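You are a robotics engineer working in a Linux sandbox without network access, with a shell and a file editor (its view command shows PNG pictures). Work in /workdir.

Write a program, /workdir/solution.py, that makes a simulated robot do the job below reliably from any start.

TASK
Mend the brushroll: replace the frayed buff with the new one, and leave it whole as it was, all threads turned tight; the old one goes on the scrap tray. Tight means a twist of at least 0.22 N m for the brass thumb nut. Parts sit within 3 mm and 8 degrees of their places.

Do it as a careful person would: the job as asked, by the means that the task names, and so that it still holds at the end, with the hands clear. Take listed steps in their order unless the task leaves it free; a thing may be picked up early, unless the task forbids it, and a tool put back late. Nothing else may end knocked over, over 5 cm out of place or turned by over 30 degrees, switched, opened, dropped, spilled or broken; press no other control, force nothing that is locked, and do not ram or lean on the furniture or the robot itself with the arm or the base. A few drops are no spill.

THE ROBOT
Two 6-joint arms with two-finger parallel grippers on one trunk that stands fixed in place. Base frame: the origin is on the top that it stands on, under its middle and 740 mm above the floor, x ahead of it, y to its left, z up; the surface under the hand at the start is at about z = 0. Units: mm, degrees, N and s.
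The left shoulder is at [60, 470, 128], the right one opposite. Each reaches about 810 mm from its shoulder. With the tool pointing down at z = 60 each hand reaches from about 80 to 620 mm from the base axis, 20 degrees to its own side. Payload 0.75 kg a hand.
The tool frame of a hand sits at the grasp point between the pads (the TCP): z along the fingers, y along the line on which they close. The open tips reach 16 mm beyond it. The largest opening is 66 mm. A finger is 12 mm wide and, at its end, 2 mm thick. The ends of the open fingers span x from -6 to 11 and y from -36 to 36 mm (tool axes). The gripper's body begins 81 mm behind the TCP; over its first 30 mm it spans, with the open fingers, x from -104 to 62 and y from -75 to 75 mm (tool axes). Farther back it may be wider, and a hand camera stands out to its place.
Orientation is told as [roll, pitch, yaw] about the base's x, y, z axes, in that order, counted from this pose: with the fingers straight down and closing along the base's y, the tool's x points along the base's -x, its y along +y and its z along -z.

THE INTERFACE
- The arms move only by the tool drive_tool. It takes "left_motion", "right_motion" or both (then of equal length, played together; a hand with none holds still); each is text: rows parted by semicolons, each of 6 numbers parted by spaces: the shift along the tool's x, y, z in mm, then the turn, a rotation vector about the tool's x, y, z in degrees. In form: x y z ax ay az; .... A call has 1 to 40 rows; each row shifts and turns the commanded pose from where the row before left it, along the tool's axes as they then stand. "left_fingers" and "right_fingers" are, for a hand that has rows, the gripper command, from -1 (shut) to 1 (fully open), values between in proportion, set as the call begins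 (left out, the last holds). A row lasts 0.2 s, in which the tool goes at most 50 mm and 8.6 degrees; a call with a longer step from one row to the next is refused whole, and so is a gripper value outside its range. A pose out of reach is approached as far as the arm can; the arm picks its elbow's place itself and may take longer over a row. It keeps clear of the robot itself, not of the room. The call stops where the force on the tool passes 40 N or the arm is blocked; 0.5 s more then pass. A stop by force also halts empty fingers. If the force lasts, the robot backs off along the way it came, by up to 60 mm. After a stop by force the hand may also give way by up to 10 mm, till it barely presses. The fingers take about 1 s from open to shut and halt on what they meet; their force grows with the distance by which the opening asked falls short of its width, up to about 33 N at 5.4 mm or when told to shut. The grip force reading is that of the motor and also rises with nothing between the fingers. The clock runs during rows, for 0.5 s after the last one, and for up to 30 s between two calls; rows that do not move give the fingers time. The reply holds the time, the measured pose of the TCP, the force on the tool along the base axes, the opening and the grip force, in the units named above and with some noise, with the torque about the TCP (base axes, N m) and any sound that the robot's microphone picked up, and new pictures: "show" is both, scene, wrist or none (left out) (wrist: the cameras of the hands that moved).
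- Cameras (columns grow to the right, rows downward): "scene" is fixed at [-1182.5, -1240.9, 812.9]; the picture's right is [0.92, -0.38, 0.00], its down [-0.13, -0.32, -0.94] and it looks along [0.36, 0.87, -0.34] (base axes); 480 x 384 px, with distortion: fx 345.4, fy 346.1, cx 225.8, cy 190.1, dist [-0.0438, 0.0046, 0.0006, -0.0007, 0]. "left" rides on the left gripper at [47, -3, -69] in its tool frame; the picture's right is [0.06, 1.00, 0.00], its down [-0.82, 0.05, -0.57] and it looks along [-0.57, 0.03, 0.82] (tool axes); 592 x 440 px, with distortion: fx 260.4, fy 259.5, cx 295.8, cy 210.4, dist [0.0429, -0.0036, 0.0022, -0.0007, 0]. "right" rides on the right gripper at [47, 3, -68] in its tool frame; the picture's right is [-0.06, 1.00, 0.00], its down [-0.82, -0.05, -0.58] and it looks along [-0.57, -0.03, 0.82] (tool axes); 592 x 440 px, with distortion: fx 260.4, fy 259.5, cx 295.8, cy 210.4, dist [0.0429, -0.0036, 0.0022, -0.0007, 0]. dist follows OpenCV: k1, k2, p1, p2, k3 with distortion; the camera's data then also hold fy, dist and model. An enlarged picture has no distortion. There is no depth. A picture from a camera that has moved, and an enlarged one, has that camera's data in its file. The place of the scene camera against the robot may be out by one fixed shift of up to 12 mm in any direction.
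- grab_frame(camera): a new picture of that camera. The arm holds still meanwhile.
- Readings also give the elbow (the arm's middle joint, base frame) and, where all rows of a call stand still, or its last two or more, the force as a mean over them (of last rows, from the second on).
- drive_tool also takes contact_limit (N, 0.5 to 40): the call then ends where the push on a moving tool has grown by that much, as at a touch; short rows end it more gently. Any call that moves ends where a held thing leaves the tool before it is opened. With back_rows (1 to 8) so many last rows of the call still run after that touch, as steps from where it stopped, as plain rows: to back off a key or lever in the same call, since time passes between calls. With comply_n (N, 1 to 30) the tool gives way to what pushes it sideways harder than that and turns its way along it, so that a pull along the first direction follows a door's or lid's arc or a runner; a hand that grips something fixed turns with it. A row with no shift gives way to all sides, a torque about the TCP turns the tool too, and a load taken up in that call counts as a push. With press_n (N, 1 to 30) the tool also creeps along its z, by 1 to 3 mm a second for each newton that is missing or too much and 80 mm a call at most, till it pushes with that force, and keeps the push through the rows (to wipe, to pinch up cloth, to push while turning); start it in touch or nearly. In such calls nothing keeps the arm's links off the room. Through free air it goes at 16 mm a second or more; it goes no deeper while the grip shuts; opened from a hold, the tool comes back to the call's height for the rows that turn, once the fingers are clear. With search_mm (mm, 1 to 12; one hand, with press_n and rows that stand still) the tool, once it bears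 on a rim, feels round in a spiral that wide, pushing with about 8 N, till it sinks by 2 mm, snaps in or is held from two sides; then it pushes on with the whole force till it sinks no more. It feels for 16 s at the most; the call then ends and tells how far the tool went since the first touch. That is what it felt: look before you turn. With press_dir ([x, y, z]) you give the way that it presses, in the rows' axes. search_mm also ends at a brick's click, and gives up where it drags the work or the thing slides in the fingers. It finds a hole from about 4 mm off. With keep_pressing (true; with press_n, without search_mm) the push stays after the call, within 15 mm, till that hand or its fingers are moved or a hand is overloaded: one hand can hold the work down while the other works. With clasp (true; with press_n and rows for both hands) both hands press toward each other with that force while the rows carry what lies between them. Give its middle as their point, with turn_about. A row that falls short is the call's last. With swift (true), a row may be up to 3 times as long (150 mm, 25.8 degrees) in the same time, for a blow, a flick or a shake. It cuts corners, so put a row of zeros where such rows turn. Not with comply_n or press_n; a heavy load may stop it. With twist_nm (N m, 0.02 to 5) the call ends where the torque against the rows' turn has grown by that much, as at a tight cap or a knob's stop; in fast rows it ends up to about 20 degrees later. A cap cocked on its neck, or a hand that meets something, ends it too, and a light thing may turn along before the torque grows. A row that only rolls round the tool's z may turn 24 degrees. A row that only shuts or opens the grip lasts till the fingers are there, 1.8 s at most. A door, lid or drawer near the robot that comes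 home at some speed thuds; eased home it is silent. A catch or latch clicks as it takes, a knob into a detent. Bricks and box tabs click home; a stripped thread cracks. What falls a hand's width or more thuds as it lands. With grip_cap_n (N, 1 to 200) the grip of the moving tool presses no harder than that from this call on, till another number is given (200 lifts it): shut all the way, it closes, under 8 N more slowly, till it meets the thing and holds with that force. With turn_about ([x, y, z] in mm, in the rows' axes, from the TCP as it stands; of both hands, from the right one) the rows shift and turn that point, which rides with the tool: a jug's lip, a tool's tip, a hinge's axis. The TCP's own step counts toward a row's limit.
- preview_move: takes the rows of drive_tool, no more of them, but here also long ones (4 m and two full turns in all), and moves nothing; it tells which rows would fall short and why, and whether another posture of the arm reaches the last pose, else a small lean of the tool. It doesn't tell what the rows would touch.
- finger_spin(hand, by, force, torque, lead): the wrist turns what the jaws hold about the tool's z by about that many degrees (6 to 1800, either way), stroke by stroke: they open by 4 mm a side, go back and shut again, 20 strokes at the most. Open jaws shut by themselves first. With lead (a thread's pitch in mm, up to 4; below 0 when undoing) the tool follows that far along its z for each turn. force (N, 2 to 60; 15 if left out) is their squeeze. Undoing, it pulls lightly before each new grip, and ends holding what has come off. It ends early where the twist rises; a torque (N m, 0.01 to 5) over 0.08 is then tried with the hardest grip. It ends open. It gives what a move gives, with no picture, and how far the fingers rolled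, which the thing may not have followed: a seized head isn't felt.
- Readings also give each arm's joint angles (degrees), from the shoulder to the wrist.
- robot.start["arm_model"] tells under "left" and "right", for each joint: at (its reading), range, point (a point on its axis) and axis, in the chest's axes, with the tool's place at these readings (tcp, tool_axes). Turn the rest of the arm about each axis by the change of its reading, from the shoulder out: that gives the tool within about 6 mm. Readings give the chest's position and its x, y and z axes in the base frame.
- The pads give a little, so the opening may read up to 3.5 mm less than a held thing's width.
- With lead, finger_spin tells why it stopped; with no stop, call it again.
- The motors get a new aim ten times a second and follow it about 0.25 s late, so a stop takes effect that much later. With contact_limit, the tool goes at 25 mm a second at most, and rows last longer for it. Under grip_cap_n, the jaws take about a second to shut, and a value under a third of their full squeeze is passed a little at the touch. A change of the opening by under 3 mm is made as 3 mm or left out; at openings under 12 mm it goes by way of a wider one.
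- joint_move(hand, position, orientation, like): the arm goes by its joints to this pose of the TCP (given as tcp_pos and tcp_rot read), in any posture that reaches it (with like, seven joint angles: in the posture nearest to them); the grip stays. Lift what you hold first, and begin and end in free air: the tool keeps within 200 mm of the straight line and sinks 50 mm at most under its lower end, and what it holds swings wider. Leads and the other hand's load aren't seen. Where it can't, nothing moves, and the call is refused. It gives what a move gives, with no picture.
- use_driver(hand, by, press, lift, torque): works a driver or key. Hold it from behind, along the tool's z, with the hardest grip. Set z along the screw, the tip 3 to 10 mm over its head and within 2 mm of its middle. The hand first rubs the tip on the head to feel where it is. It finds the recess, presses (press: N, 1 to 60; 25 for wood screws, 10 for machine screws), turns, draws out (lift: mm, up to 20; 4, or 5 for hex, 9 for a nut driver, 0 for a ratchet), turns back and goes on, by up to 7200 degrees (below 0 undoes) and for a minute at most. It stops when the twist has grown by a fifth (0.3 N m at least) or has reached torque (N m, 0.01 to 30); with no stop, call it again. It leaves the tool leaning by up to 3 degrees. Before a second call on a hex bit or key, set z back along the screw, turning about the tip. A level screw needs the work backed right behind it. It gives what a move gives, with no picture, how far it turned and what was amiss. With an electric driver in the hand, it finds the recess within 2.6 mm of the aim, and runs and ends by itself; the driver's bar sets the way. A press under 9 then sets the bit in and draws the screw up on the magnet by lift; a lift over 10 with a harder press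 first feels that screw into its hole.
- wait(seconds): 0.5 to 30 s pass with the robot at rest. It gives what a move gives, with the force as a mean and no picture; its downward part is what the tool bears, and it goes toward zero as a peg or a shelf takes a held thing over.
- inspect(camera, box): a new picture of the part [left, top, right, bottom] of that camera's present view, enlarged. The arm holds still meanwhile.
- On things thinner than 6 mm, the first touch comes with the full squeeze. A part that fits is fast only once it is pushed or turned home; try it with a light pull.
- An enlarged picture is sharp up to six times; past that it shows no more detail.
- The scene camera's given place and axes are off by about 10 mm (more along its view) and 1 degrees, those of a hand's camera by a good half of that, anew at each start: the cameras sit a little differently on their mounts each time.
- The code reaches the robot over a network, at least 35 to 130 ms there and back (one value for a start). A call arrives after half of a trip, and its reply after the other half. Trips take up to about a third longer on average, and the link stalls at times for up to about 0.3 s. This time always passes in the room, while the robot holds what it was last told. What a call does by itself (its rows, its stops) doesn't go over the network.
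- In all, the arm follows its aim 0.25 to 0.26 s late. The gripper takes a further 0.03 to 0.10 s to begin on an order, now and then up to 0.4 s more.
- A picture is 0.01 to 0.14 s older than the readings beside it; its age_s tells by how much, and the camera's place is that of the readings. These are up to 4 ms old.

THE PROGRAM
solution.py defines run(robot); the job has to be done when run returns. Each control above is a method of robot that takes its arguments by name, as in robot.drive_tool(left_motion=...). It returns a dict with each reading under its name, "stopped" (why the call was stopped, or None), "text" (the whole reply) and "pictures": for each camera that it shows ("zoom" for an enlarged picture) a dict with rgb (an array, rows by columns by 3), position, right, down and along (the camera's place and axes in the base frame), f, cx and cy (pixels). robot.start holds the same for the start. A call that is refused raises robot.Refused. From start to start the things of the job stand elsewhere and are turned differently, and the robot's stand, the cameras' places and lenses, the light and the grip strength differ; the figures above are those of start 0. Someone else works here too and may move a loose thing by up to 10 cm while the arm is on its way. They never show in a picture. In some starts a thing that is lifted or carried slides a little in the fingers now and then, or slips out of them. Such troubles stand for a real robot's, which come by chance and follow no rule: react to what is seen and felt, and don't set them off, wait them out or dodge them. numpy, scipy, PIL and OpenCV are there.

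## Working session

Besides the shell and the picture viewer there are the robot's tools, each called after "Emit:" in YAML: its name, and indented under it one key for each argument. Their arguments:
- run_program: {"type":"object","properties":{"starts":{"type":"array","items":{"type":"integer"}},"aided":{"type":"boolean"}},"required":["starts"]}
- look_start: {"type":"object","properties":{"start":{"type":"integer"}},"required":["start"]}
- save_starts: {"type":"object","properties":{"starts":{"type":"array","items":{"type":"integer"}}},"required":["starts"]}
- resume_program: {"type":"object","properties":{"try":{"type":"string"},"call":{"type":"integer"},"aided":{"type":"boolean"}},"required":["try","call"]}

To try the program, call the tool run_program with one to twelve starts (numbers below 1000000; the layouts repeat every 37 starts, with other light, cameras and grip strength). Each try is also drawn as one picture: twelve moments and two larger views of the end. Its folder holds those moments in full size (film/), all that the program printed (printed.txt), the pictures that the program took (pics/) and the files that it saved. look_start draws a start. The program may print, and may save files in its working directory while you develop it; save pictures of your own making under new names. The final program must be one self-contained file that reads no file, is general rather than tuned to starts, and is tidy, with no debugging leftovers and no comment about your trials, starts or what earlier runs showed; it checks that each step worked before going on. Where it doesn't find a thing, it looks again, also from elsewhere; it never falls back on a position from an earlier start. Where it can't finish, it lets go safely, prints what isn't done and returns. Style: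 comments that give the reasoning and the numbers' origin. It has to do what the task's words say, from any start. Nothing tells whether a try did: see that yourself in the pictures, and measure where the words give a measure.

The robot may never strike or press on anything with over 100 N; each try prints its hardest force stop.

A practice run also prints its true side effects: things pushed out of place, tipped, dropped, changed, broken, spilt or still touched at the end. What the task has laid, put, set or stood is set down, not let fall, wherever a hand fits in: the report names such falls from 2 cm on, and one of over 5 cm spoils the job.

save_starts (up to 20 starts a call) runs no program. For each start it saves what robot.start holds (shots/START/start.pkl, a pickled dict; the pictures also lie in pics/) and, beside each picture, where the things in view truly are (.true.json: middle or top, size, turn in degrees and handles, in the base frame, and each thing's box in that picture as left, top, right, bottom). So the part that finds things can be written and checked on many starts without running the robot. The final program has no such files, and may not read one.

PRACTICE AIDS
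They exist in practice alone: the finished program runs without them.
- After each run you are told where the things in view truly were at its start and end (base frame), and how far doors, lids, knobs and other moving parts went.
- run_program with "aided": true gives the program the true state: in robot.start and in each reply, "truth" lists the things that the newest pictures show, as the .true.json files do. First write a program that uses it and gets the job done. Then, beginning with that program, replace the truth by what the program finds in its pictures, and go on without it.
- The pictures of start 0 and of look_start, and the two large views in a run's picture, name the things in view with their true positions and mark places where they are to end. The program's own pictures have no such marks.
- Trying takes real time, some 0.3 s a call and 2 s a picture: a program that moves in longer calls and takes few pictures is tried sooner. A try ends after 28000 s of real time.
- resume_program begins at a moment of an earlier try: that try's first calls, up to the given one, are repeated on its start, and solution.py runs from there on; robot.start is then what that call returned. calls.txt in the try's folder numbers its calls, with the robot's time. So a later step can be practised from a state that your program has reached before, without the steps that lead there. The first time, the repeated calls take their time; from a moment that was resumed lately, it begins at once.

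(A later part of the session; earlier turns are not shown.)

View /workdir/m1.png

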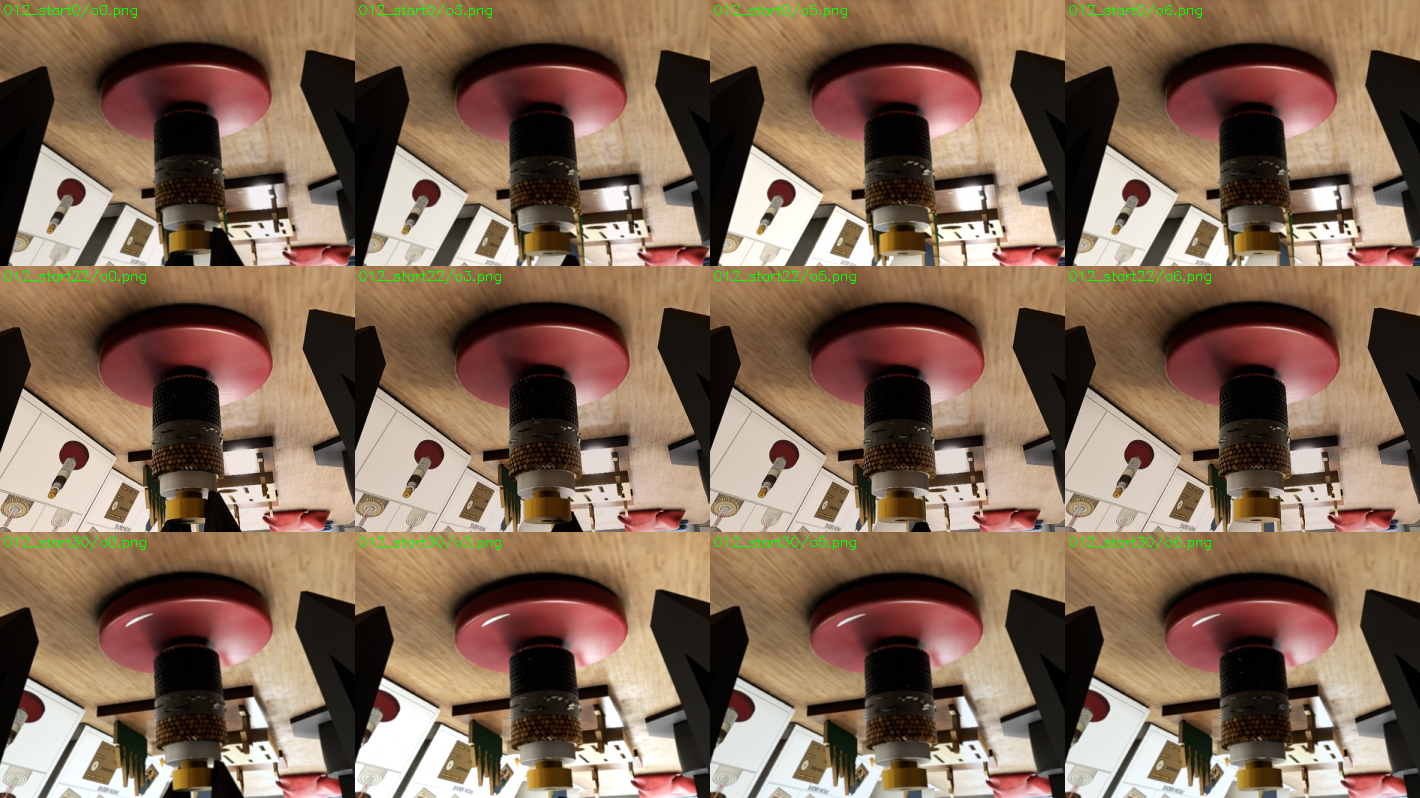

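```bash
cd /workdir && ls && cat src/a_base.py src/b_calib.py src/c_arm.py
```

```text
a1.py
a2.py
dbg.py
devlib.py
dv.py
e1.py
e2.py
e3.py
e4.py
e5.py
e6.py
e7.py
e8.py
e9.py
g1.py
kin.py
lib0.py
lib1.py
m.py
m1.png
m2.png
mont.py
pics
runs
rv.py
sfm.py
shots
solution.py
src
start0
summ.py
import cv2
import numpy as np
from scipy.optimize import least_squares
from scipy.spatial.transform import Rotation

UP = np.array([0.0, 0.0, 1.0])
TOOL_DOWN = np.diag([-1.0, 1.0, -1.0])
MOVING = [0, 1, 3, 4, 5, 6]          # the third of the seven listed joints is fixed


class Trouble(Exception):
    """A step that could not be done."""


def rot(vec):
    """Rotation matrix of a rotation vector in degrees."""
    return cv2.Rodrigues(np.radians(np.asarray(vec, float)))[0]


def rotvec(R):
    return Rotation.from_matrix(R).as_rotvec(degrees=True)


def from_rpy(rpy):
    return Rotation.from_euler("xyz", rpy, degrees=True).as_matrix() @ TOOL_DOWN


def to_rpy(R):
    return Rotation.from_matrix(R @ TOOL_DOWN).as_euler("xyz", degrees=True)


def down(yaw, lean=0.0, roll=0.0):
    """Fingers down at this yaw; with lean > 0 they point ahead, away from the camera's side."""
    return rot([0, 0, yaw]) @ rot([0, -lean, 0]) @ rot([roll, 0, 0]) @ TOOL_DOWN


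def yaw_of(R):
    return np.degrees(np.arctan2(-R[0, 1], R[1, 1]))


def heading(deg):
    return np.array([np.cos(np.radians(deg)), np.sin(np.radians(deg)), 0.0])


def bearing(v):
    return np.degrees(np.arctan2(v[1], v[0]))


def wrap(deg, period=360.0):
    return (deg + period / 2) % period - period / 2


def at(p, z):
    return np.array([p[0], p[1], z], float)


def flat(v):
    return float(np.hypot(v[0], v[1]))


def unit(v):
    return v / np.linalg.norm(v)


def nearest_rotation(M):
    u, _, vt = np.linalg.svd(M)
    return u @ vt


class Chain:
    """Forward and inverse kinematics of one arm, from the model that the robot gives."""

    def __init__(self, model, chest):
        self.zero = np.array(model["at"])[MOVING]
        self.axes = np.array([unit(np.array(model["axis"][j])) for j in MOVING])
        self.points = np.array(model["point"])[MOVING] + chest
        self.limits = np.array(model["range"])[MOVING]
        self.tcp = np.array(model["tcp"]) + chest
        self.tool = nearest_rotation(np.array(model["tool_axes"]).T)

    def pose(self, q, with_jacobian=False):
        R, t, axes, points = np.eye(3), np.zeros(3), [], []
        for axis, point, angle in zip(self.axes, self.points, q - self.zero):
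            axes.append(R @ axis)
            points.append(R @ point + t)
            turn = rot(axis * angle)
            t, R = t + R @ (point - turn @ point), R @ turn
        p = R @ self.tcp + t
        if not with_jacobian:
            return p, R @ self.tool
        axes = np.array(axes)
        return p, R @ self.tool, np.vstack([np.radians(np.cross(axes, p - np.array(points))).T, axes.T])

    def angles(self, p, R, q):
        """Joint angles near q for the pose, and whether they reach it."""
        q = np.array(q, float)
        for _ in range(40):
            p0, R0, J = self.pose(q, True)
            miss = np.r_[p - p0, rotvec(R @ R0.T)]
            if abs(miss).max() < 1e-3:
                return q, True
            step = np.linalg.solve(J.T @ J + 1e-4 * np.eye(6), J.T @ miss)
            q += step * min(1.0, 20 / abs(step).max())
        return q, False


class View:
    """A hand camera's picture; its place follows the arm's calibration."""

    def __init__(self, arm, picture):
        self.arm, self.rgb = arm, picture["rgb"]
        self.f = np.array([picture["f"], picture.get("fy") or picture["f"]])
        self.centre = np.array([picture["cx"], picture["cy"]])
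        self.dist = np.zeros(5) if picture.get("dist") is None else np.array(picture["dist"], float)
        R = nearest_rotation(np.c_[picture["right"], picture["down"], picture["along"]]) @ arm.mount[1].T
        self.q = arm.chain.angles(picture["position"] - R @ arm.mount[0], R, arm.q)[0]
        self.width = arm.width
        self.place()

    def place(self):
        self.p, self.R = self.arm.camera_pose(self.q, self.arm.errors)

    def tool(self):
        return self.arm.chain.pose(self.q + self.arm.errors[:6])

    def project(self, points):
        """Pixels of points in the base frame; those far outside the view land at -99."""
        local = (np.asarray(points, float) - self.p) @ self.R
        depth = np.maximum(local[..., 2], 1e-3)
        x, y = local[..., 0] / depth, local[..., 1] / depth
        r2 = x * x + y * y
        k1, k2, p1, p2, _ = self.dist
        radial = 1 + k1 * r2 + k2 * r2 * r2
        uv = np.stack([x * radial + 2 * p1 * x * y + p2 * (r2 + 2 * x * x),
                       y * radial + p1 * (r2 + 2 * y * y) + 2 * p2 * x * y], -1) * self.f + self.centre
        return np.where((r2 < 3)[..., None], uv, -99.0)

    def rays(self, uv):
        K = np.array([[self.f[0], 0, self.centre[0]], [0, self.f[1], self.centre[1]], [0, 0, 1]])
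        xy = cv2.undistortPoints(np.asarray(uv, float).reshape(-1, 1, 2), K, self.dist).reshape(-1, 2)
        return np.c_[xy, np.ones(len(xy))] @ self.R.T

    def on_level(self, uv, z):
        d = self.rays(uv)
        return self.p + d * (z - self.p[2]) / d[:, 2:]

    def inside(self, uv, margin=2):
        h, w = self.rgb.shape[:2]
        return (uv[..., 0] > margin) & (uv[..., 0] < w - 1 - margin) & (uv[..., 1] > margin) & (uv[..., 1] < h - 1 - margin)

    def sample(self, points, image=None):
        """Colours at a 2-D array of points, and where these are in the picture."""
        uv = self.project(points).astype(np.float32)
        colours = cv2.remap(self.rgb if image is None else image, uv[..., 0], uv[..., 1], cv2.INTER_LINEAR)
        return colours, self.inside(uv)


# ---------------------------------------------------------------- the table, and calibration on its grain

MAP_ORIGIN = np.array([0.0, -520.0])
MAP_SHAPE = (480, 1040)              # 1 mm cells: the top between the robot and the leaflets


def map_points(z=0.0):
    x, y = np.meshgrid(np.arange(MAP_SHAPE[0]) + MAP_ORIGIN[0], np.arange(MAP_SHAPE[1]) + MAP_ORIGIN[1], indexing="ij")
    return np.stack([x, y, np.full_like(x, z)], -1)


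def disc(radius):
    return cv2.getStructuringElement(cv2.MORPH_ELLIPSE, (2 * radius + 1, 2 * radius + 1))


def tint(rgb):
    """Log ratios red/green and green/blue: nearly free of the light's strength."""
    g = np.log(rgb.astype(np.float32) + 6)
    return np.stack([g[..., 0] - g[..., 1], g[..., 1] - g[..., 2]], -1)


def bare_wood(top, seen):
    """Cells of a top view that have the table's colour, which is the commonest warm one in it."""
    soft = cv2.GaussianBlur(top, (0, 0), 1.5)
    t, light = tint(soft), soft.max(-1)
    warm = seen & (light > 45) & (t[..., 0] > 0.06) & (t[..., 0] < 0.6) & (t[..., 1] > 0.08) & (t[..., 1] < 0.9)
    if warm.sum() < 500:
        return warm
    usual = np.median(t[warm], 0)
    near = warm & (abs(t[..., 0] - usual[0]) < 0.16) & (abs(t[..., 1] - usual[1]) < 0.25)
    return near & (light > 0.35 * np.median(light[warm]))


def grain(view):
    """The wood's fine pattern as seen from above, and where whole patches of it are in view."""
    points = map_points()
    top, seen = view.sample(points)
    seen &= np.linalg.norm(points - view.p, axis=-1) < 1.55 * view.p[2]
    level = np.log(top.astype(np.float32).mean(-1) + 5)
    pattern = cv2.GaussianBlur(level, (0, 0), 1.1) - cv2.GaussianBlur(level, (0, 0), 4.5)
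    wood = cv2.morphologyEx(bare_wood(top, seen).astype(np.uint8), cv2.MORPH_CLOSE, disc(2))
    return pattern, cv2.erode(wood, np.ones((41, 41), np.uint8), borderValue=0)


def match_grain(a, b, reach, most=120):
    """Table points that look alike in two top views, up to reach mm apart."""
    half, edge = 16, 16 + reach
    both = (a[1] & b[1])[edge:-edge - 1:12, edge:-edge - 1:12]
    cells = np.argwhere(both) * 12 + edge
    pairs = []
    for x, y in cells[::max(1, len(cells) // most)]:
        score = cv2.matchTemplate(b[0][x - edge:x + edge + 1, y - edge:y + edge + 1],
                                  a[0][x - half:x + half + 1, y - half:y + half + 1], cv2.TM_CCOEFF_NORMED)
        u, v = np.unravel_index(score.argmax(), score.shape)
        if score[u, v] > 0.6 and min(u, v) > 0 and max(u, v) < 2 * reach:
            pairs.append([x, y, x + u - reach + peak(*score[u - 1:u + 2, v]), y + v - reach + peak(*score[u, v - 1:v + 2])])
    return np.array(pairs).reshape(-1, 2, 2) + MAP_ORIGIN


def peak(left, middle, right):
    """Offset of the top of the parabola through three samples."""
    return 0.5 * (left - right) / np.minimum(left - 2 * middle + right, -1e-9)


# Expected size of an arm's errors: six joint zeros (degrees), then the camera's seat (mm, degrees).
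ERROR_SPREAD = np.array([0.4, 0.5, 0.5, 3, 3, 3, 4, 4, 4, 0.7, 0.7, 0.7])
READING_SPREAD = np.array([0.2, 0.2, 0.2, 0.04, 0.04, 0.04])


def calibrate(arms, views, reaches):
    """Fit the arms' errors so that all views agree on where the table's grain lies.

    Each view may also depart a little from its arm's model, as readings do.
    Returns the median disagreement in mm, and the number of matches of each arm."""
    first = 12 * len(arms)
    spread = np.r_[np.tile(ERROR_SPREAD, len(arms)), np.tile(READING_SPREAD, len(views))]
    x = np.r_[np.concatenate([arm.errors for arm in arms]), np.zeros(6 * len(views))]

    def camera(k):
        """Pose of view k and its derivative by all unknowns."""
        view, i, j = views[k], 12 * arms.index(views[k].arm), first + 6 * k
        p, R = view.arm.camera_pose(view.q, x[i:i + 12])
        D = np.zeros((6, len(x)))
        for n, step in enumerate(np.eye(12) * 0.01):
            p1, R1 = view.arm.camera_pose(view.q, x[i:i + 12] + step)
            D[:, i + n] = np.r_[p1 - p, rotvec(R1 @ R.T)] / 0.01
        D[:, j:j + 6] = np.eye(6)
        return p + x[j:j + 3], rot(x[j + 3:j + 6]) @ R, D

    def ground(cam, rays):
        p, R, _ = cam
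        arm_of = rays @ R.T
        arm_of *= -p[2] / arm_of[:, 2:]
        slide = np.eye(3)[None, :2] - (arm_of[:, :2] / arm_of[:, 2:])[:, :, None] * UP
        return (p + arm_of)[:, :2], np.concatenate([slide, np.radians(np.cross(arm_of[:, None], slide))], 2).reshape(-1, 6)

    for reach in reaches:
        tops = [grain(view) for view in views]
        links = []
        for i in range(len(views)):
            for j in range(i):
                pairs = match_grain(tops[i], tops[j], reach)
                if len(pairs) >= 6:
                    rays = [(np.c_[pairs[:, n], np.zeros(len(pairs))] - views[k].p) @ views[k].R for n, k in enumerate((i, j))]
                    links.append((i, j, *rays))
        if not links:
            return np.inf, [0] * len(arms)
        for scale in np.geomspace(reach / 4, 0.3, 10):
            cams = [camera(k) for k in range(len(views))]
            H, g, misses = np.diag(spread ** -2.0), x / spread ** 2, []
            for i, j, rays_i, rays_j in links:
                (a, Ja), (b, Jb) = ground(cams[i], rays_i), ground(cams[j], rays_j)
                misses.append(np.linalg.norm(a - b, axis=1))
                weight = np.repeat(1 / (1 + (misses[-1] / scale) ** 2) ** 2, 2) / 0.4 ** 2
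                J, D = np.c_[Ja, -Jb], np.r_[cams[i][2], cams[j][2]]
                H += D.T @ (J.T * weight @ J) @ D
                g += D.T @ (J.T * weight @ (a - b).ravel())
            x -= np.linalg.solve(H, g)
        for k, view in enumerate(views):
            view.p, view.R, _ = camera(k)
    for n, arm in enumerate(arms):
        arm.errors = x[12 * n:12 * n + 12].copy()
    counts = [sum(int((m < 0.6).sum()) for (i, j, *_), m in zip(links, misses) if arm in (views[i].arm, views[j].arm)) for arm in arms]
    return float(np.median(np.concatenate(misses))), counts


# ---------------------------------------------------------------- one arm

class Arm:
    """One arm, moved and read in true (calibrated) poses."""

    def __init__(self, robot, name):
        self.robot, self.name = robot, name
        self.side = 1 if name == "left" else -1
        self.chain = Chain(robot.start["arm_model"][name], np.array(robot.start["chest position"]))
        self.shoulder = self.chain.points[1]
        self.errors = np.zeros(12)
        self.read(robot.start)
        self.aim = self.q.copy()         # the commanded joint angles; rows count from them
        picture = robot.start["pictures"][name]
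        p, R = self.chain.pose(self.q)
        self.mount = (R.T @ (picture["position"] - p),
                      R.T @ nearest_rotation(np.c_[picture["right"], picture["down"], picture["along"]]))

    def read(self, reply):
        get = lambda key: np.array(reply[f"{self.name}_{key}"])
        self.q = self.chain.angles(get("tcp_pos"), from_rpy(get("tcp_rot")), get("joint angles")[MOVING])[0]
        self.force, self.torque = get("wrist_force"), get("torque")
        self.width, self.squeeze = float(get("width")), float(get("gripper_force"))
        self.reply = reply
        return reply

    def camera_pose(self, q, errors):
        p, R = self.chain.pose(q + errors[:6])
        return p + R @ (self.mount[0] + errors[6:9]), R @ rot(errors[9:]) @ self.mount[1]

    def pose(self):
        return self.chain.pose(self.q + self.errors[:6])

    def aimed(self):
        return self.chain.pose(self.aim + self.errors[:6])

    def joints_for(self, p, R, near=None):
        near = self.aim if near is None else near
        return self.chain.angles(np.asarray(p, float), R, near + self.errors[:6])[0] - self.errors[:6]

    def play(self, joints, opening=None, **options):
        """One call whose rows lead through these joint angles."""
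        rows, (p0, R0) = [], self.chain.pose(self.aim)
        for q in joints:
            p, R = self.chain.pose(q)
            rows.append(np.r_[R0.T @ (p - p0), rotvec(R0.T @ R)])
            p0, R0 = p, R
        options[f"{self.name}_motion"] = "; ".join(" ".join(f"{v:.4f}" for v in row) for row in rows)
        if opening is not None:
            options[f"{self.name}_fingers"] = float(np.clip(opening / 33 - 1, -1, 1))
        reply = self.read(self.robot.drive_tool(**options))
        self.aim = self.q.copy() if reply["stopped"] else np.array(joints[-1])
        return reply

    def line(self, p, R, step=40.0, start=None):
        """Joint angles along the straight way to a pose."""
        q = self.aim if start is None else start
        p0, R0 = self.chain.pose(q + self.errors[:6])
        p, turn = np.asarray(p, float), rotvec(R0.T @ R)
        n = int(max(1, np.ceil(np.linalg.norm(p - p0) / step), np.ceil(np.linalg.norm(turn) / 8)))
        joints = []
        for share in np.arange(1, n + 1) / n:
            q = self.joints_for(p0 + share * (p - p0), R0 @ rot(share * turn), q)
            joints.append(q)
        return joints

    def go(self, p, R, step=40.0, opening=None, rest=0, **options):
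        joints = self.line(p, R, step)
        return self.play(joints + joints[-1:] * rest, opening, **options)

    def look(self):
        return View(self, self.robot.grab_frame(camera=self.name)["pictures"][self.name])

    def zoom(self, view, point, size):
        """An enlarged picture of what lies within size mm of a point, as the view shows it now."""
        u, v = view.project(point)
        half = max(size * view.f[0] / max((point - view.p) @ view.R[:, 2], 40), 30)
        h, w = view.rgb.shape[:2]
        box = [int(np.clip(u - half, 0, w - 60)), int(np.clip(v - half, 0, h - 60)),
               int(np.clip(u + half, 60, w)), int(np.clip(v + half, 60, h))]
        return View(self, self.robot.inspect(camera=self.name, box=box)["pictures"]["zoom"])
```

```bash
cd /workdir && cat dbg.py devlib.py e7.py e9.py rv.py m.py summ.py
```

```text
import pickle, time, builtins
np.set_printoptions(precision=2, suppress=True, linewidth=170)
LOG=open('log.txt','w')
def log(*a): builtins.print(*a,file=LOG,flush=True)
def truth(r,name):
    return [t for t in r.get('truth',[]) if t['name']==name]
def st(a,tag=''):
    p,R=a.pose(); log(tag,'t=%.1f'%a.reply['clock'],a.name,p,to_rpy(R),'F',a.force,'T',a.torque,'w',a.width,a.squeeze,'lag',a.aim-a.q,a.reply['stopped'])
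def survey(robot):
    arms=[Arm(robot,'left'),Arm(robot,'right')]
    views=[]
    for a in arms:
        a.go([280,a.side*300,280],down(0))
    for a in arms:
        s=a.side
        for x,y,z,yaw,lean,roll in [(300,250,270,0,0,0),(270,130,250,0,0,0),(150,150,260,0,0,0),(150,250,200,-40,-10,0),(230,200,180,-85,5,0),(220,130,190,-30,15,0),(200,180,220,40,-12,0)]:
            a.go([x,s*y,z],down(s*yaw,lean,roll),rest=1)
            views.append(a.look())
        a.go([250,s*320,280],down(0))
    log(calibrate(arms,views,(30,8,3)))
    for a in arms: log(a.errors)
    return arms,views
def settle(a,P,R,tol=0.7,n=8):
    qt=a.joints_for(P,R); off=np.zeros(6)
    up=a.joints_for(P+[0,0,20],R,qt)-qt
    b=np.where(up>=0,1,-1)*np.maximum(abs(up),[.8,2.,1.5,1.,1.,1.])
    a.go(*a.chain.pose(qt+b+a.errors[:6]))
    for it in range(n):
        a.play([qt+off+b*k for k in [1,1,.7,.45,.25,.1,0]])
        e=a.pose()[0]-P
        if flat(e)<tol and abs(e[2])<1.5: break
        off-=(a.q-qt)/min(it+1,3)
    log('settled',it,e)
def slide(a,d,step=10,**kw):
    p,R=a.aimed(); r=a.go(p+d,R,step,**kw); st(a,'slide'); return r
def keep(v,name):
    pickle.dump(dict(rgb=v.rgb,f=v.f,centre=v.centre,dist=v.dist,p=v.p,R=v.R,tool=v.tool(),width=v.width),open(name+'.pkl','wb'))
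    cv2.imwrite(name+'.png',v.rgb[:,:,::-1])
def yellow(v,P):
    g=np.stack(np.meshgrid(np.arange(-40,40,.25),np.arange(-40,40,.25),[0],indexing='ij'),-1)[:,:,0]+P
    im,_=v.sample(g); im=im.astype(float)
    m=((im[...,1]>.72*im[...,0])&(im[...,1]>150)&(im[...,2]<.8*im[...,1])&(im[...,0]>180)).astype(np.uint8)
    s=cv2.filter2D(m.astype(np.float32),-1,disc(62).astype(np.float32)); i=np.unravel_index(s.argmax(),s.shape)
    return g[i]
def tr(a,names=('brushroll stand','brass thumb nut')):
    r=a.robot.grab_frame(camera=a.name)
    for t in r['truth']:
        if t['name'] in names: log('   truth',t['name'],t['centre'],t['yaw'],t['tilt'],t['foot_top_z'])
def fingers(a,w,**kw):
    r=a.play([a.aim.copy()],opening=w,**kw); return r
def roll(a,deg,dz=0,rate=20,**kw):
    "turn the wrist; deg>0 is anticlockwise from above"
    p,R=a.aimed(); n=int(np.ceil(abs(deg)/rate)); qs=[];q=a.aim
    for i in range(1,n+1):
        q=a.joints_for(p+[0,0,dz*i/n],rot([0,0,deg*i/n])@R,q); qs.append(q)
    return a.play(qs,**kw)
def travel(a,P,R,z=190):
    p,R0=a.aimed()
    if p[2]<z-1: a.go(at(p,z),R0,15)
    a.go(at(P,z),R)
def put(a,P,R,w):
    travel(a,P,R); a.go(P+np.array([0,0,15]),R); st(a,'over')
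    a.go(P+np.array([0,0,-3]),R,5); st(a,'down'); fingers(a,66); slide(a,[0,0,50],20)
def run(robot):
    (L,Rt),views=survey(robot)
    S=np.array(truth(robot.start,'brushroll stand')[0]['centre'])
    a=Rt;R=down(20)
    L.go([S[0]-20,S[1]+190,150],down(-90,35))
    a.go(at(S,185),R,rest=1); v=a.look(); N=yellow(v,at(S,134)); log('nut',N)
    Rn=down(20+a.q[5]-150)
    a.go(at(S,185),Rn)
    settle(a,at(N,137),Rn)
    for i in range(8):
        fingers(a,0,grip_cap_n=25)
        roll(a,300,dz=1.0)
        if i==7: break
        fingers(a,45)
        roll(a,-300,rate=23)
    slide(a,[0,0,30],5); tr(a)
    roll(a,-200)
    v=a.look(); keep(v,'hnut'); keep(a.zoom(v,a.pose()[0],30),'hnutz')
    keep(L.zoom(L.look(),at(N,135),35),'s_stud')
    put(a,np.array([130,-130,22.]),R,33); v=a.look(); keep(a.zoom(v,np.array([130,-130,10.]),35),'t_nut')
    for name,z0,h,spot in (('flange',103,12,[130,-220]),('tan',85,18,[140,-320]),('old',67,18,[278,-200])):
        travel(a,N,R); a.go(at(N,170)+[15,0,0],R,rest=1); v=a.look(); keep(a.zoom(v,at(N,z0+h),35),'top_'+name)
        settle(a,at(N,z0+16+3),R)
        fingers(a,0,grip_cap_n=15); st(a,'grip '+name)
        p,_=a.aimed(); a.go(at(p,165),R,5); st(a,'lifted'); tr(a)
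        v=a.look(); keep(v,'h_'+name); keep(a.zoom(v,a.pose()[0],35),'hz_'+name)
        keep(L.zoom(L.look(),at(N,125),45),'s_'+name)
        put(a,at(spot,19.),R,33); v=a.look(); keep(a.zoom(v,at(spot,10),45),'t_'+name)
    travel(a,N,R)
    for k,(d,z) in enumerate([(45,160),(15,160),(-15,160),(-40,130)]):
        a.go(at(N,z)+heading(20)*d,R,rest=1); v=a.look(); keep(v,'bare%d'%k); keep(a.zoom(v,at(N,110),25),'barez%d'%k)
    travel(a,np.array([200,-250,0]),R)
    keep(L.zoom(L.look(),at(N,115),22),'s_bare'); keep(L.zoom(L.look(),at(N,30),80),'s_base')
    tr(a,('brushroll stand','brass thumb nut','clamping flange','tan bristle ring','frayed buff'))
def run(robot):
    arms,views=survey(robot)
    S=np.array(truth(robot.start,'brushroll stand')[0]['centre'])
    a,o=arms if S[1]>0 else arms[::-1]
    B=truth(robot.start,'buff'); B=np.array(B[0]['centre']) if B else S+[0,30,0]
    y0=bearing(S-a.shoulder); R=down(y0)
    yo=bearing(S-o.shoulder); o.go(at(S,130)-heading(yo)*220,down(yo,30))
    a.go(at(S,185),R,rest=1); v=a.look(); N=yellow(v,at(S,135)); log('nut',N)
    settle(a,at(N,134),R,1.2)
    nm=('brushroll stand','buff')
    def both(k):
        tr(a,nm); tr(o,nm); keep(o.zoom(o.look(),at(S,40),110),'o%d'%k)
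    fingers(a,0); st(a,'grip'); both(0)
    for k in range(1,5):
        slide(a,[0,0,14],4); both(k)
    a.read(robot.wait(seconds=5)); both(5)
    slide(a,[0,0,-56],4); fingers(a,66); slide(a,[0,0,50]); both(6)
import sys,pickle,numpy as np,cv2,glob
exec(open('/workdir/src/a_base.py').read())
np.set_printoptions(precision=2, suppress=True, linewidth=170)
def V(f):
    d=pickle.load(open(f,'rb')); v=View.__new__(View)
    for k in ('rgb','f','centre','dist','p','R','width'): setattr(v,k,d[k])
    v.toolpose=d['tool']; v.tool=lambda:d['tool']; v.extra=d.get('extra'); return v
def ortho(v,P,half,res,R=np.eye(3)):
    s=np.arange(-half,half+1e-6,res); a,b=np.meshgrid(s,s,indexing='ij')
    return v.sample(P+a[...,None]*R[:,0]+b[...,None]*R[:,1])[0]
def grid(im,half,res,step):
    im=im.copy(); n=im.shape[0]; c=n//2
    for k in range(-int(half//step),int(half//step)+1):
        x=int(round(c+k*step/res))
        for kk in range(-int(half//step),int(half//step)+1):
            y=int(round(c+kk*step/res)); cv2.circle(im,(x,y),2 if k==0 and kk==0 else 1,(0,255,0),-1)
    return im
import sys,cv2,numpy as np
# m.py out cols scale files...
out,cols,sc=sys.argv[1],int(sys.argv[2]),float(sys.argv[3])
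ims=[]
for f in sys.argv[4:]:
    i=cv2.imread(f); i=cv2.resize(i,None,fx=sc,fy=sc,interpolation=cv2.INTER_AREA if sc<1 else cv2.INTER_CUBIC)
    cv2.putText(i,'/'.join(f.split('/')[-2:])[-30:],(3,14),0,.45,(0,255,0),1); ims.append(i)
H=max(i.shape[0] for i in ims);W=max(i.shape[1] for i in ims)
R=-(-len(ims)//cols); M=np.zeros((R*H,cols*W,3),np.uint8)
for k,i in enumerate(ims): M[k//cols*H:k//cols*H+i.shape[0],k%cols*W:k%cols*W+i.shape[1]]=i
cv2.imwrite(out,M)
import json,pickle,sys,numpy as np
def things(s):
    out={}
    for c in ('scene','left','right'):
        for x in json.load(open(f'shots/{s}/pics/000_{c}.true.json'))['things']:
            out[(x['name'],tuple(x['centre']))]=x
    return list(out.values())
if __name__=='__main__':
  for s in range(37):
    t=things(s)
    g=lambda n:[x for x in t if x['name']==n]
    st=g('brushroll stand')[0]; b=g('buff'); tr=g('scrap tray'); fb=g('frayed buff'); lf=g('brushroll leaflet')
    f=lambda x:(x[0]['centre'],x[0]['tilt'],x[0]['foot_top_z']) if x else None
    print(s,'stand',f([st]),'buff',f(b),'d=%.0f'%np.hypot(b[0]['centre'][0]-st['centre'][0],b[0]['centre'][1]-st['centre'][1]) if b else '','tray',tr[0]['centre'][:2],'fr',fb[0]['centre'][2] if fb else None,'leaf',lf[0]['centre'][:2] if lf else None)
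  names={}
  for s in range(37):
    for x in things(s): names.setdefault(x['name'],[]).append(x['centre']+x['size'])
  for n,v in names.items():
    v=np.array(v); print(n,len(v),v.min(0)[:3],v.max(0)[:3],v[0,3:])
```

```bash
cd /workdir && python summ.py | cut -c1-200 | head -60; ls runs/010_start1; cat shots/0/pics/000_scene.true.json | head -c 2500
```

```text
0 stand ([241.0, 79.0, 65.0], 0, [0.0, 130.0]) buff ([254.0, 142.0, 11.0], 1, [1.0, 20.0]) d=64 tray [300.0, -162.0] fr 76.0 leaf [511.0, 105.0]
1 stand ([234.0, -7.0, 65.0], 0, [0.0, 130.0]) buff ([295.0, 172.0, 9.0], 0, [0.0, 18.0]) d=189 tray [278.0, -200.0] fr 76.0 leaf [553.0, 175.0]
2 stand ([341.0, 73.0, 66.0], 1, [0.0, 131.0]) buff ([285.0, 77.0, 11.0], 6, [-1.0, 24.0]) d=56 tray [320.0, -180.0] fr 77.0 leaf [570.0, 125.0]
3 stand ([171.0, -43.0, 65.0], 0, [0.0, 130.0]) buff ([218.0, 105.0, 9.0], 0, [0.0, 18.0]) d=155 tray [207.0, -242.0] fr 76.0 leaf None
4 stand ([193.0, -90.0, 65.0], 0, [0.0, 130.0]) buff ([159.0, 35.0, 9.0], 0, [0.0, 18.0]) d=130 tray [367.0, -98.0] fr 76.0 leaf None
5 stand ([155.0, 127.0, 65.0], 0, [0.0, 130.0]) buff ([248.0, 161.0, 9.0], 0, [0.0, 18.0]) d=99 tray [230.0, -74.0] fr None leaf [541.0, 206.0]
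6 stand ([296.0, 63.0, 65.0], 0, [0.0, 130.0]) buff ([382.0, 188.0, 9.0], 0, [0.0, 18.0]) d=152 tray [220.0, -285.0] fr 76.0 leaf [532.0, 173.0]
7 stand ([298.0, -69.0, 65.0], 0, [0.0, 130.0]) buff ([360.0, 33.0, 9.0], 0, [0.0, 18.0]) d=119 tray [76.0, -182.0] fr 76.0 leaf [539.0, 49.0]
8 stand ([261.0, 62.0, 65.0], 0, [0.0, 130.0]) buff ([170.0, 107.0, 9.0], 0, [0.0, 18.0]) d=102 tray [242.0, -286.0] fr 76.0 leaf [522.0, 124.0]
9 stand ([215.0, 5.0, 66.0], 1, [0.0, 132.0]) buff ([221.0, 84.0, 11.0], 5, [-1.0, 23.0]) d=79 tray [314.0, -220.0] fr 77.0 leaf [508.0, 136.0]
10 stand ([213.0, 170.0, 65.0], 0, [0.0, 130.0]) buff ([350.0, 143.0, 9.0], 0, [0.0, 18.0]) d=140 tray [202.0, -94.0] fr None leaf [523.0, 107.0]
11 stand ([249.0, 141.0, 66.0], 1, [0.0, 133.0]) buff None  tray [188.0, -167.0] fr None leaf [533.0, 101.0]
12 stand ([220.0, 49.0, 65.0], 0, [0.0, 130.0]) buff ([152.0, 276.0, 27.0], 90, [-3.0, 57.0]) d=237 tray [222.0, -227.0] fr 76.0 leaf [516.0, 67.0]
13 stand ([184.0, -38.0, 65.0], 0, [0.0, 130.0]) buff ([192.0, 118.0, 9.0], 0, [0.0, 18.0]) d=156 tray [356.0, 113.0] fr 76.0 leaf [563.0, 123.0]
14 stand ([199.0, -19.0, 65.0], 0, [0.0, 130.0]) buff ([330.0, 357.0, 43.0], 88, [5.0, 80.0]) d=398 tray [345.0, -274.0] fr 76.0 leaf [526.0, 30.0]
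15 stand ([266.0, 76.0, 65.0], 0, [0.0, 130.0]) buff ([282.0, 196.0, 9.0], 0, [0.0, 18.0]) d=121 tray [211.0, -130.0] fr 76.0 leaf [505.0, 137.0]
16 stand ([210.0, -32.0, 65.0], 0, [0.0, 130.0]) buff ([221.0, 132.0, 9.0], 0, [0.0, 18.0]) d=164 tray [346.0, -268.0] fr 76.0 leaf [505.0, 76.0]
17 stand ([165.0, -13.0, 65.0], 0, [0.0, 130.0]) buff ([254.0, 62.0, 9.0], 0, [0.0, 18.0]) d=116 tray [256.0, -266.0] fr 76.0 leaf [541.0, 96.0]
18 stand ([312.0, -8.0, 65.0], 0, [0.0, 130.0]) buff ([232.0, 113.0, 9.0], 0, [0.0, 18.0]) d=145 tray [220.0, -248.0] fr 76.0 leaf [505.0, 70.0]
19 stand ([246.0, 60.0, 65.0], 0, [0.0, 130.0]) buff ([341.0, 218.0, 9.0], 0, [0.0, 18.0]) d=184 tray [185.0, -244.0] fr 76.0 leaf [545.0, 180.0]
20 stand ([194.0, -34.0, 65.0], 0, [0.0, 130.0]) buff ([202.0, 27.0, 10.0], 1, [1.0, 20.0]) d=62 tray [303.0, -287.0] fr 76.0 leaf [549.0, 108.0]
21 stand ([285.0, -109.0, 65.0], 0, [0.0, 130.0]) buff ([311.0, 24.0, 9.0], 0, [0.0, 18.0]) d=136 tray [276.0, -346.0] fr 76.0 leaf None
22 stand ([251.0, 100.0, 67.0], 2, [-1.0, 134.0]) buff None  tray [240.0, -256.0] fr 78.0 leaf [506.0, 110.0]
23 stand ([244.0, 73.0, 67.0], 1, [0.0, 133.0]) buff ([238.0, 149.0, 11.0], 5, [-1.0, 23.0]) d=76 tray [242.0, -175.0] fr 78.0 leaf [532.0, 124.0]
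24 stand ([268.0, 149.0, 65.0], 0, [0.0, 130.0]) buff ([267.0, 219.0, 11.0], 3, [0.0, 21.0]) d=70 tray [357.0, -235.0] fr 76.0 leaf [533.0, 169.0]
25 stand ([188.0, -37.0, 65.0], 0, [0.0, 130.0]) buff ([226.0, 80.0, 9.0], 0, [0.0, 18.0]) d=123 tray [86.0, -196.0] fr 76.0 leaf [542.0, 24.0]
26 stand ([321.0, 9.0, 66.0], 1, [0.0, 131.0]) buff None  tray [216.0, -197.0] fr 77.0 leaf [554.0, 185.0]
27 stand ([316.0, 57.0, 65.0], 0, [0.0, 130.0]) buff ([357.0, 116.0, 11.0], 1, [1.0, 20.0]) d=72 tray [274.0, -142.0] fr 76.0 leaf [576.0, 101.0]
28 stand ([236.0, -24.0, 65.0], 0, [0.0, 130.0]) buff ([194.0, 81.0, 9.0], 0, [0.0, 18.0]) d=113 tray [147.0, -217.0] fr 76.0 leaf [505.0, 89.0]
29 stand ([270.0, -20.0, 65.0], 0, [0.0, 130.0]) buff ([343.0, 752.0, 27.0], 90, [-10.0, 64.0]) d=775 tray [229.0, -213.0] fr 76.0 leaf [527.0, 181.0]
30 stand ([226.0, 92.0, 67.0], 2, [-1.0, 135.0]) buff ([236.0, 54.0, 12.0], 7, [-1.0, 25.0]) d=39 tray [142.0, -122.0] fr 79.0 leaf [513.0, 48.0]
31 stand ([209.0, 78.0, 66.0], 1, [-1.0, 134.0]) buff None  tray [303.0, -195.0] fr 78.0 leaf [528.0, 95.0]
32 stand ([186.0, 164.0, 67.0], 2, [-1.0, 135.0]) buff None  tray [206.0, -116.0] fr 78.0 leaf [488.0, 133.0]
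33 stand ([257.0, -94.0, 65.0], 0, [0.0, 130.0]) buff ([183.0, 65.0, 9.0], 0, [0.0, 18.0]) d=175 tray [231.0, -299.0] fr 76.0 leaf None
34 stand ([247.0, -23.0, 65.0], 0, [0.0, 130.0]) buff ([253.0, 97.0, 9.0], 0, [0.0, 18.0]) d=120 tray [281.0, -246.0] fr 76.0 leaf [530.0, 190.0]
35 stand ([188.0, -56.0, 74.0], 8, [-5.0, 153.0]) buff ([228.0, 22.0, 10.0], 3, [0.0, 21.0]) d=88 tray [392.0, -379.0] fr None leaf None
36 stand ([231.0, -37.0, 65.0], 0, [0.0, 130.0]) buff ([385.0, 73.0, 9.0], 0, [0.0, 18.0]) d=189 tray [240.0, -269.0] fr 76.0 leaf [567.0, 92.0]
bare0.pkl
bare0.png
bare1.pkl
bare1.png
bare2.pkl
bare2.png
bare3.pkl
bare3.png
barez0.pkl
barez0.png
barez1.pkl
barez1.png
barez2.pkl
barez2.png
barez3.pkl
barez3.png
calls.txt
film.png
h_flange.pkl
h_flange.png
h_old.pkl
h_old.png
h_tan.pkl
h_tan.png
hnut.pkl
hnut.png
hnutz.pkl
hnutz.png
hz_flange.pkl
hz_flange.png
hz_old.pkl
hz_old.png
hz_tan.pkl
hz_tan.png
log.txt
printed.txt
s_bare.pkl
s_bare.png
s_base.pkl
s_base.png
s_flange.pkl
s_flange.png
s_old.pkl
s_old.png
s_stud.pkl
s_stud.png
s_tan.pkl
s_tan.png
solution.py
t_flange.pkl
t_flange.png
t_nut.pkl
t_nut.png
t_old.pkl
t_old.png
t_tan.pkl
t_tan.png
top_flange.pkl
top_flange.png
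top_old.pkl
top_old.png
top_tan.pkl
top_tan.png
{"time_s": 0.0, "things": [{"name": "brushroll stand", "centre": [241.0, 79.0, 65.0], "size": [144.0, 144.0, 130.0], "yaw": -69.0, "tilt": 0, "foot_top_z": [0.0, 130.0], "box": [355, 207, 382, 219]}, {"name": "black bristle ring", "centre": [241.0, 79.0, 40.0], "size": [53.0, 53.0, 18.0], "yaw": -69.0, "tilt": 0, "foot_top_z": [31.0, 49.0], "box": [365, 206, 375, 211]}, {"name": "black bristle ring", "centre": [241.0, 79.0, 58.0], "size": [53.0, 53.0, 18.0], "yaw": -69.0, "tilt": 0, "foot_top_z": [49.0, 67.0], "box": [365, 203, 375, 209]}, {"name": "buff", "centre": [254.0, 142.0, 11.0], "size": [53.0, 53.0, 18.0], "yaw": -38.0, "tilt": 1, "foot_top_z": [1.0, 20.0]}, {"name": "tan bristle ring", "centre": [241.0, 79.0, 94.0], "size": [53.0, 53.0, 18.0], "yaw": -69.0, "tilt": 0, "foot_top_z": [85.0, 103.0], "box": [365, 196, 376, 202]}, {"name": "clamping flange", "centre": [241.0, 79.0, 109.0], "size": [41.0, 41.0, 12.0], "yaw": -69.0, "tilt": 0, "foot_top_z": [103.0, 115.0], "box": [367, 195, 375, 199]}, {"name": "brass thumb nut", "centre": [241.0, 79.0, 124.0], "size": [34.0, 34.0, 19.0], "yaw": -69.0, "tilt": 0, "foot_top_z": [115.0, 134.0], "box": [368, 191, 375, 196]}, {"name": "frayed buff", "centre": [241.0, 79.0, 76.0], "size": [53.0, 53.0, 18.0], "yaw": -69.0, "tilt": 0, "foot_top_z": [67.0, 85.0], "box": [365, 201, 376, 205]}, {"name": "scrap tray", "centre": [300.0, -162.0, 12.0], "size": [100.0, 100.0, 24.0], "yaw": -137.0, "tilt": 0, "foot_top_z": [0.0, 24.0], "box": [401, 222, 423, 236]}, {"name": "forest cut-out", "centre": [382.0, 408.0, 58.0], "size": [108.0, 6.0, 104.0], "yaw": -93.0, "tilt": 0, "foot_top_z": [6.0, 110.0], "box": [345, 175, 355, 192]}, {"name": "brushroll leaflet", "centre": [511.0, 105.0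, 133.0], "size": [420.0, 193.0, 265.0], "yaw": -97.0, "tilt": 0, "foot_top_z": [0.0, 265.0], "box": [364, 154, 431, 223]}, {"name": "fir cut-out", "centre": [299.0, 442.0, 59.0], "size": [50.0, 6.0, 106.0], "yaw": -93.0, "tilt": 0, "foot_top_z": [6.0, 112.0], "box": [333, 176, 338, 190]}, {"name": "moose cut-out", "centre": [211.0, 394.0, 41.0], "size": [59.0, 6.0, 69.0], "yaw": -93.0, "tilt": 0, "foot_top_z": [6.0, 75.0], "box": [326, 186, 333, 195]}, {"name": "flameless candle", "centre": [406.0, 577.0, 23.0], "size": [38.0, 38.0, 46.0], "yaw": -93.0, "tilt": 0, "foot_top_z": [0.0, 46.0]}, {"name": "gift box leaflet", "centre": [513.0, -345.0, 133.0], "size": [420.0, 193.0, 265.0], "yaw": 87.0, "tilt": 0, "foot_top_z": [0.0, 265.0], "Traceback (most recent call last):
  File "/workdir/summ.py", line 17, in <module>
    for x in things(s): names.setdefault(x['name'],[]).append(x['centre']+x['size'])
                                                                          ~^^^^^^^^
KeyError: 'size'
```

View /workdir/start0/pics/000_right.png

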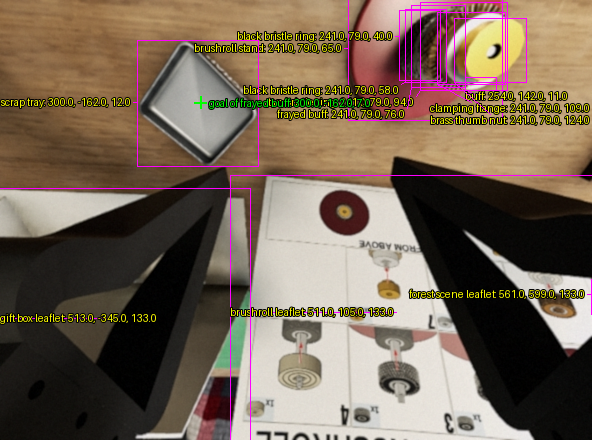

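```bash
cd /workdir/runs/010_start1 && python ../../m.py ../../m1.png 4 0.5 top_flange.png top_tan.png top_old.png hnutz.png hz_flange.png hz_tan.png hz_old.png t_nut.png t_flange.png t_tan.png t_old.png s_bare.png barez0.png barez1.png barez2.png barez3.png; python -c "
import cv2;print(cv2.imread('../../m1.png').shape, cv2.imread('hz_tan.png').shape)"
```

```text
(888, 1184, 3) (444, 592, 3)
```

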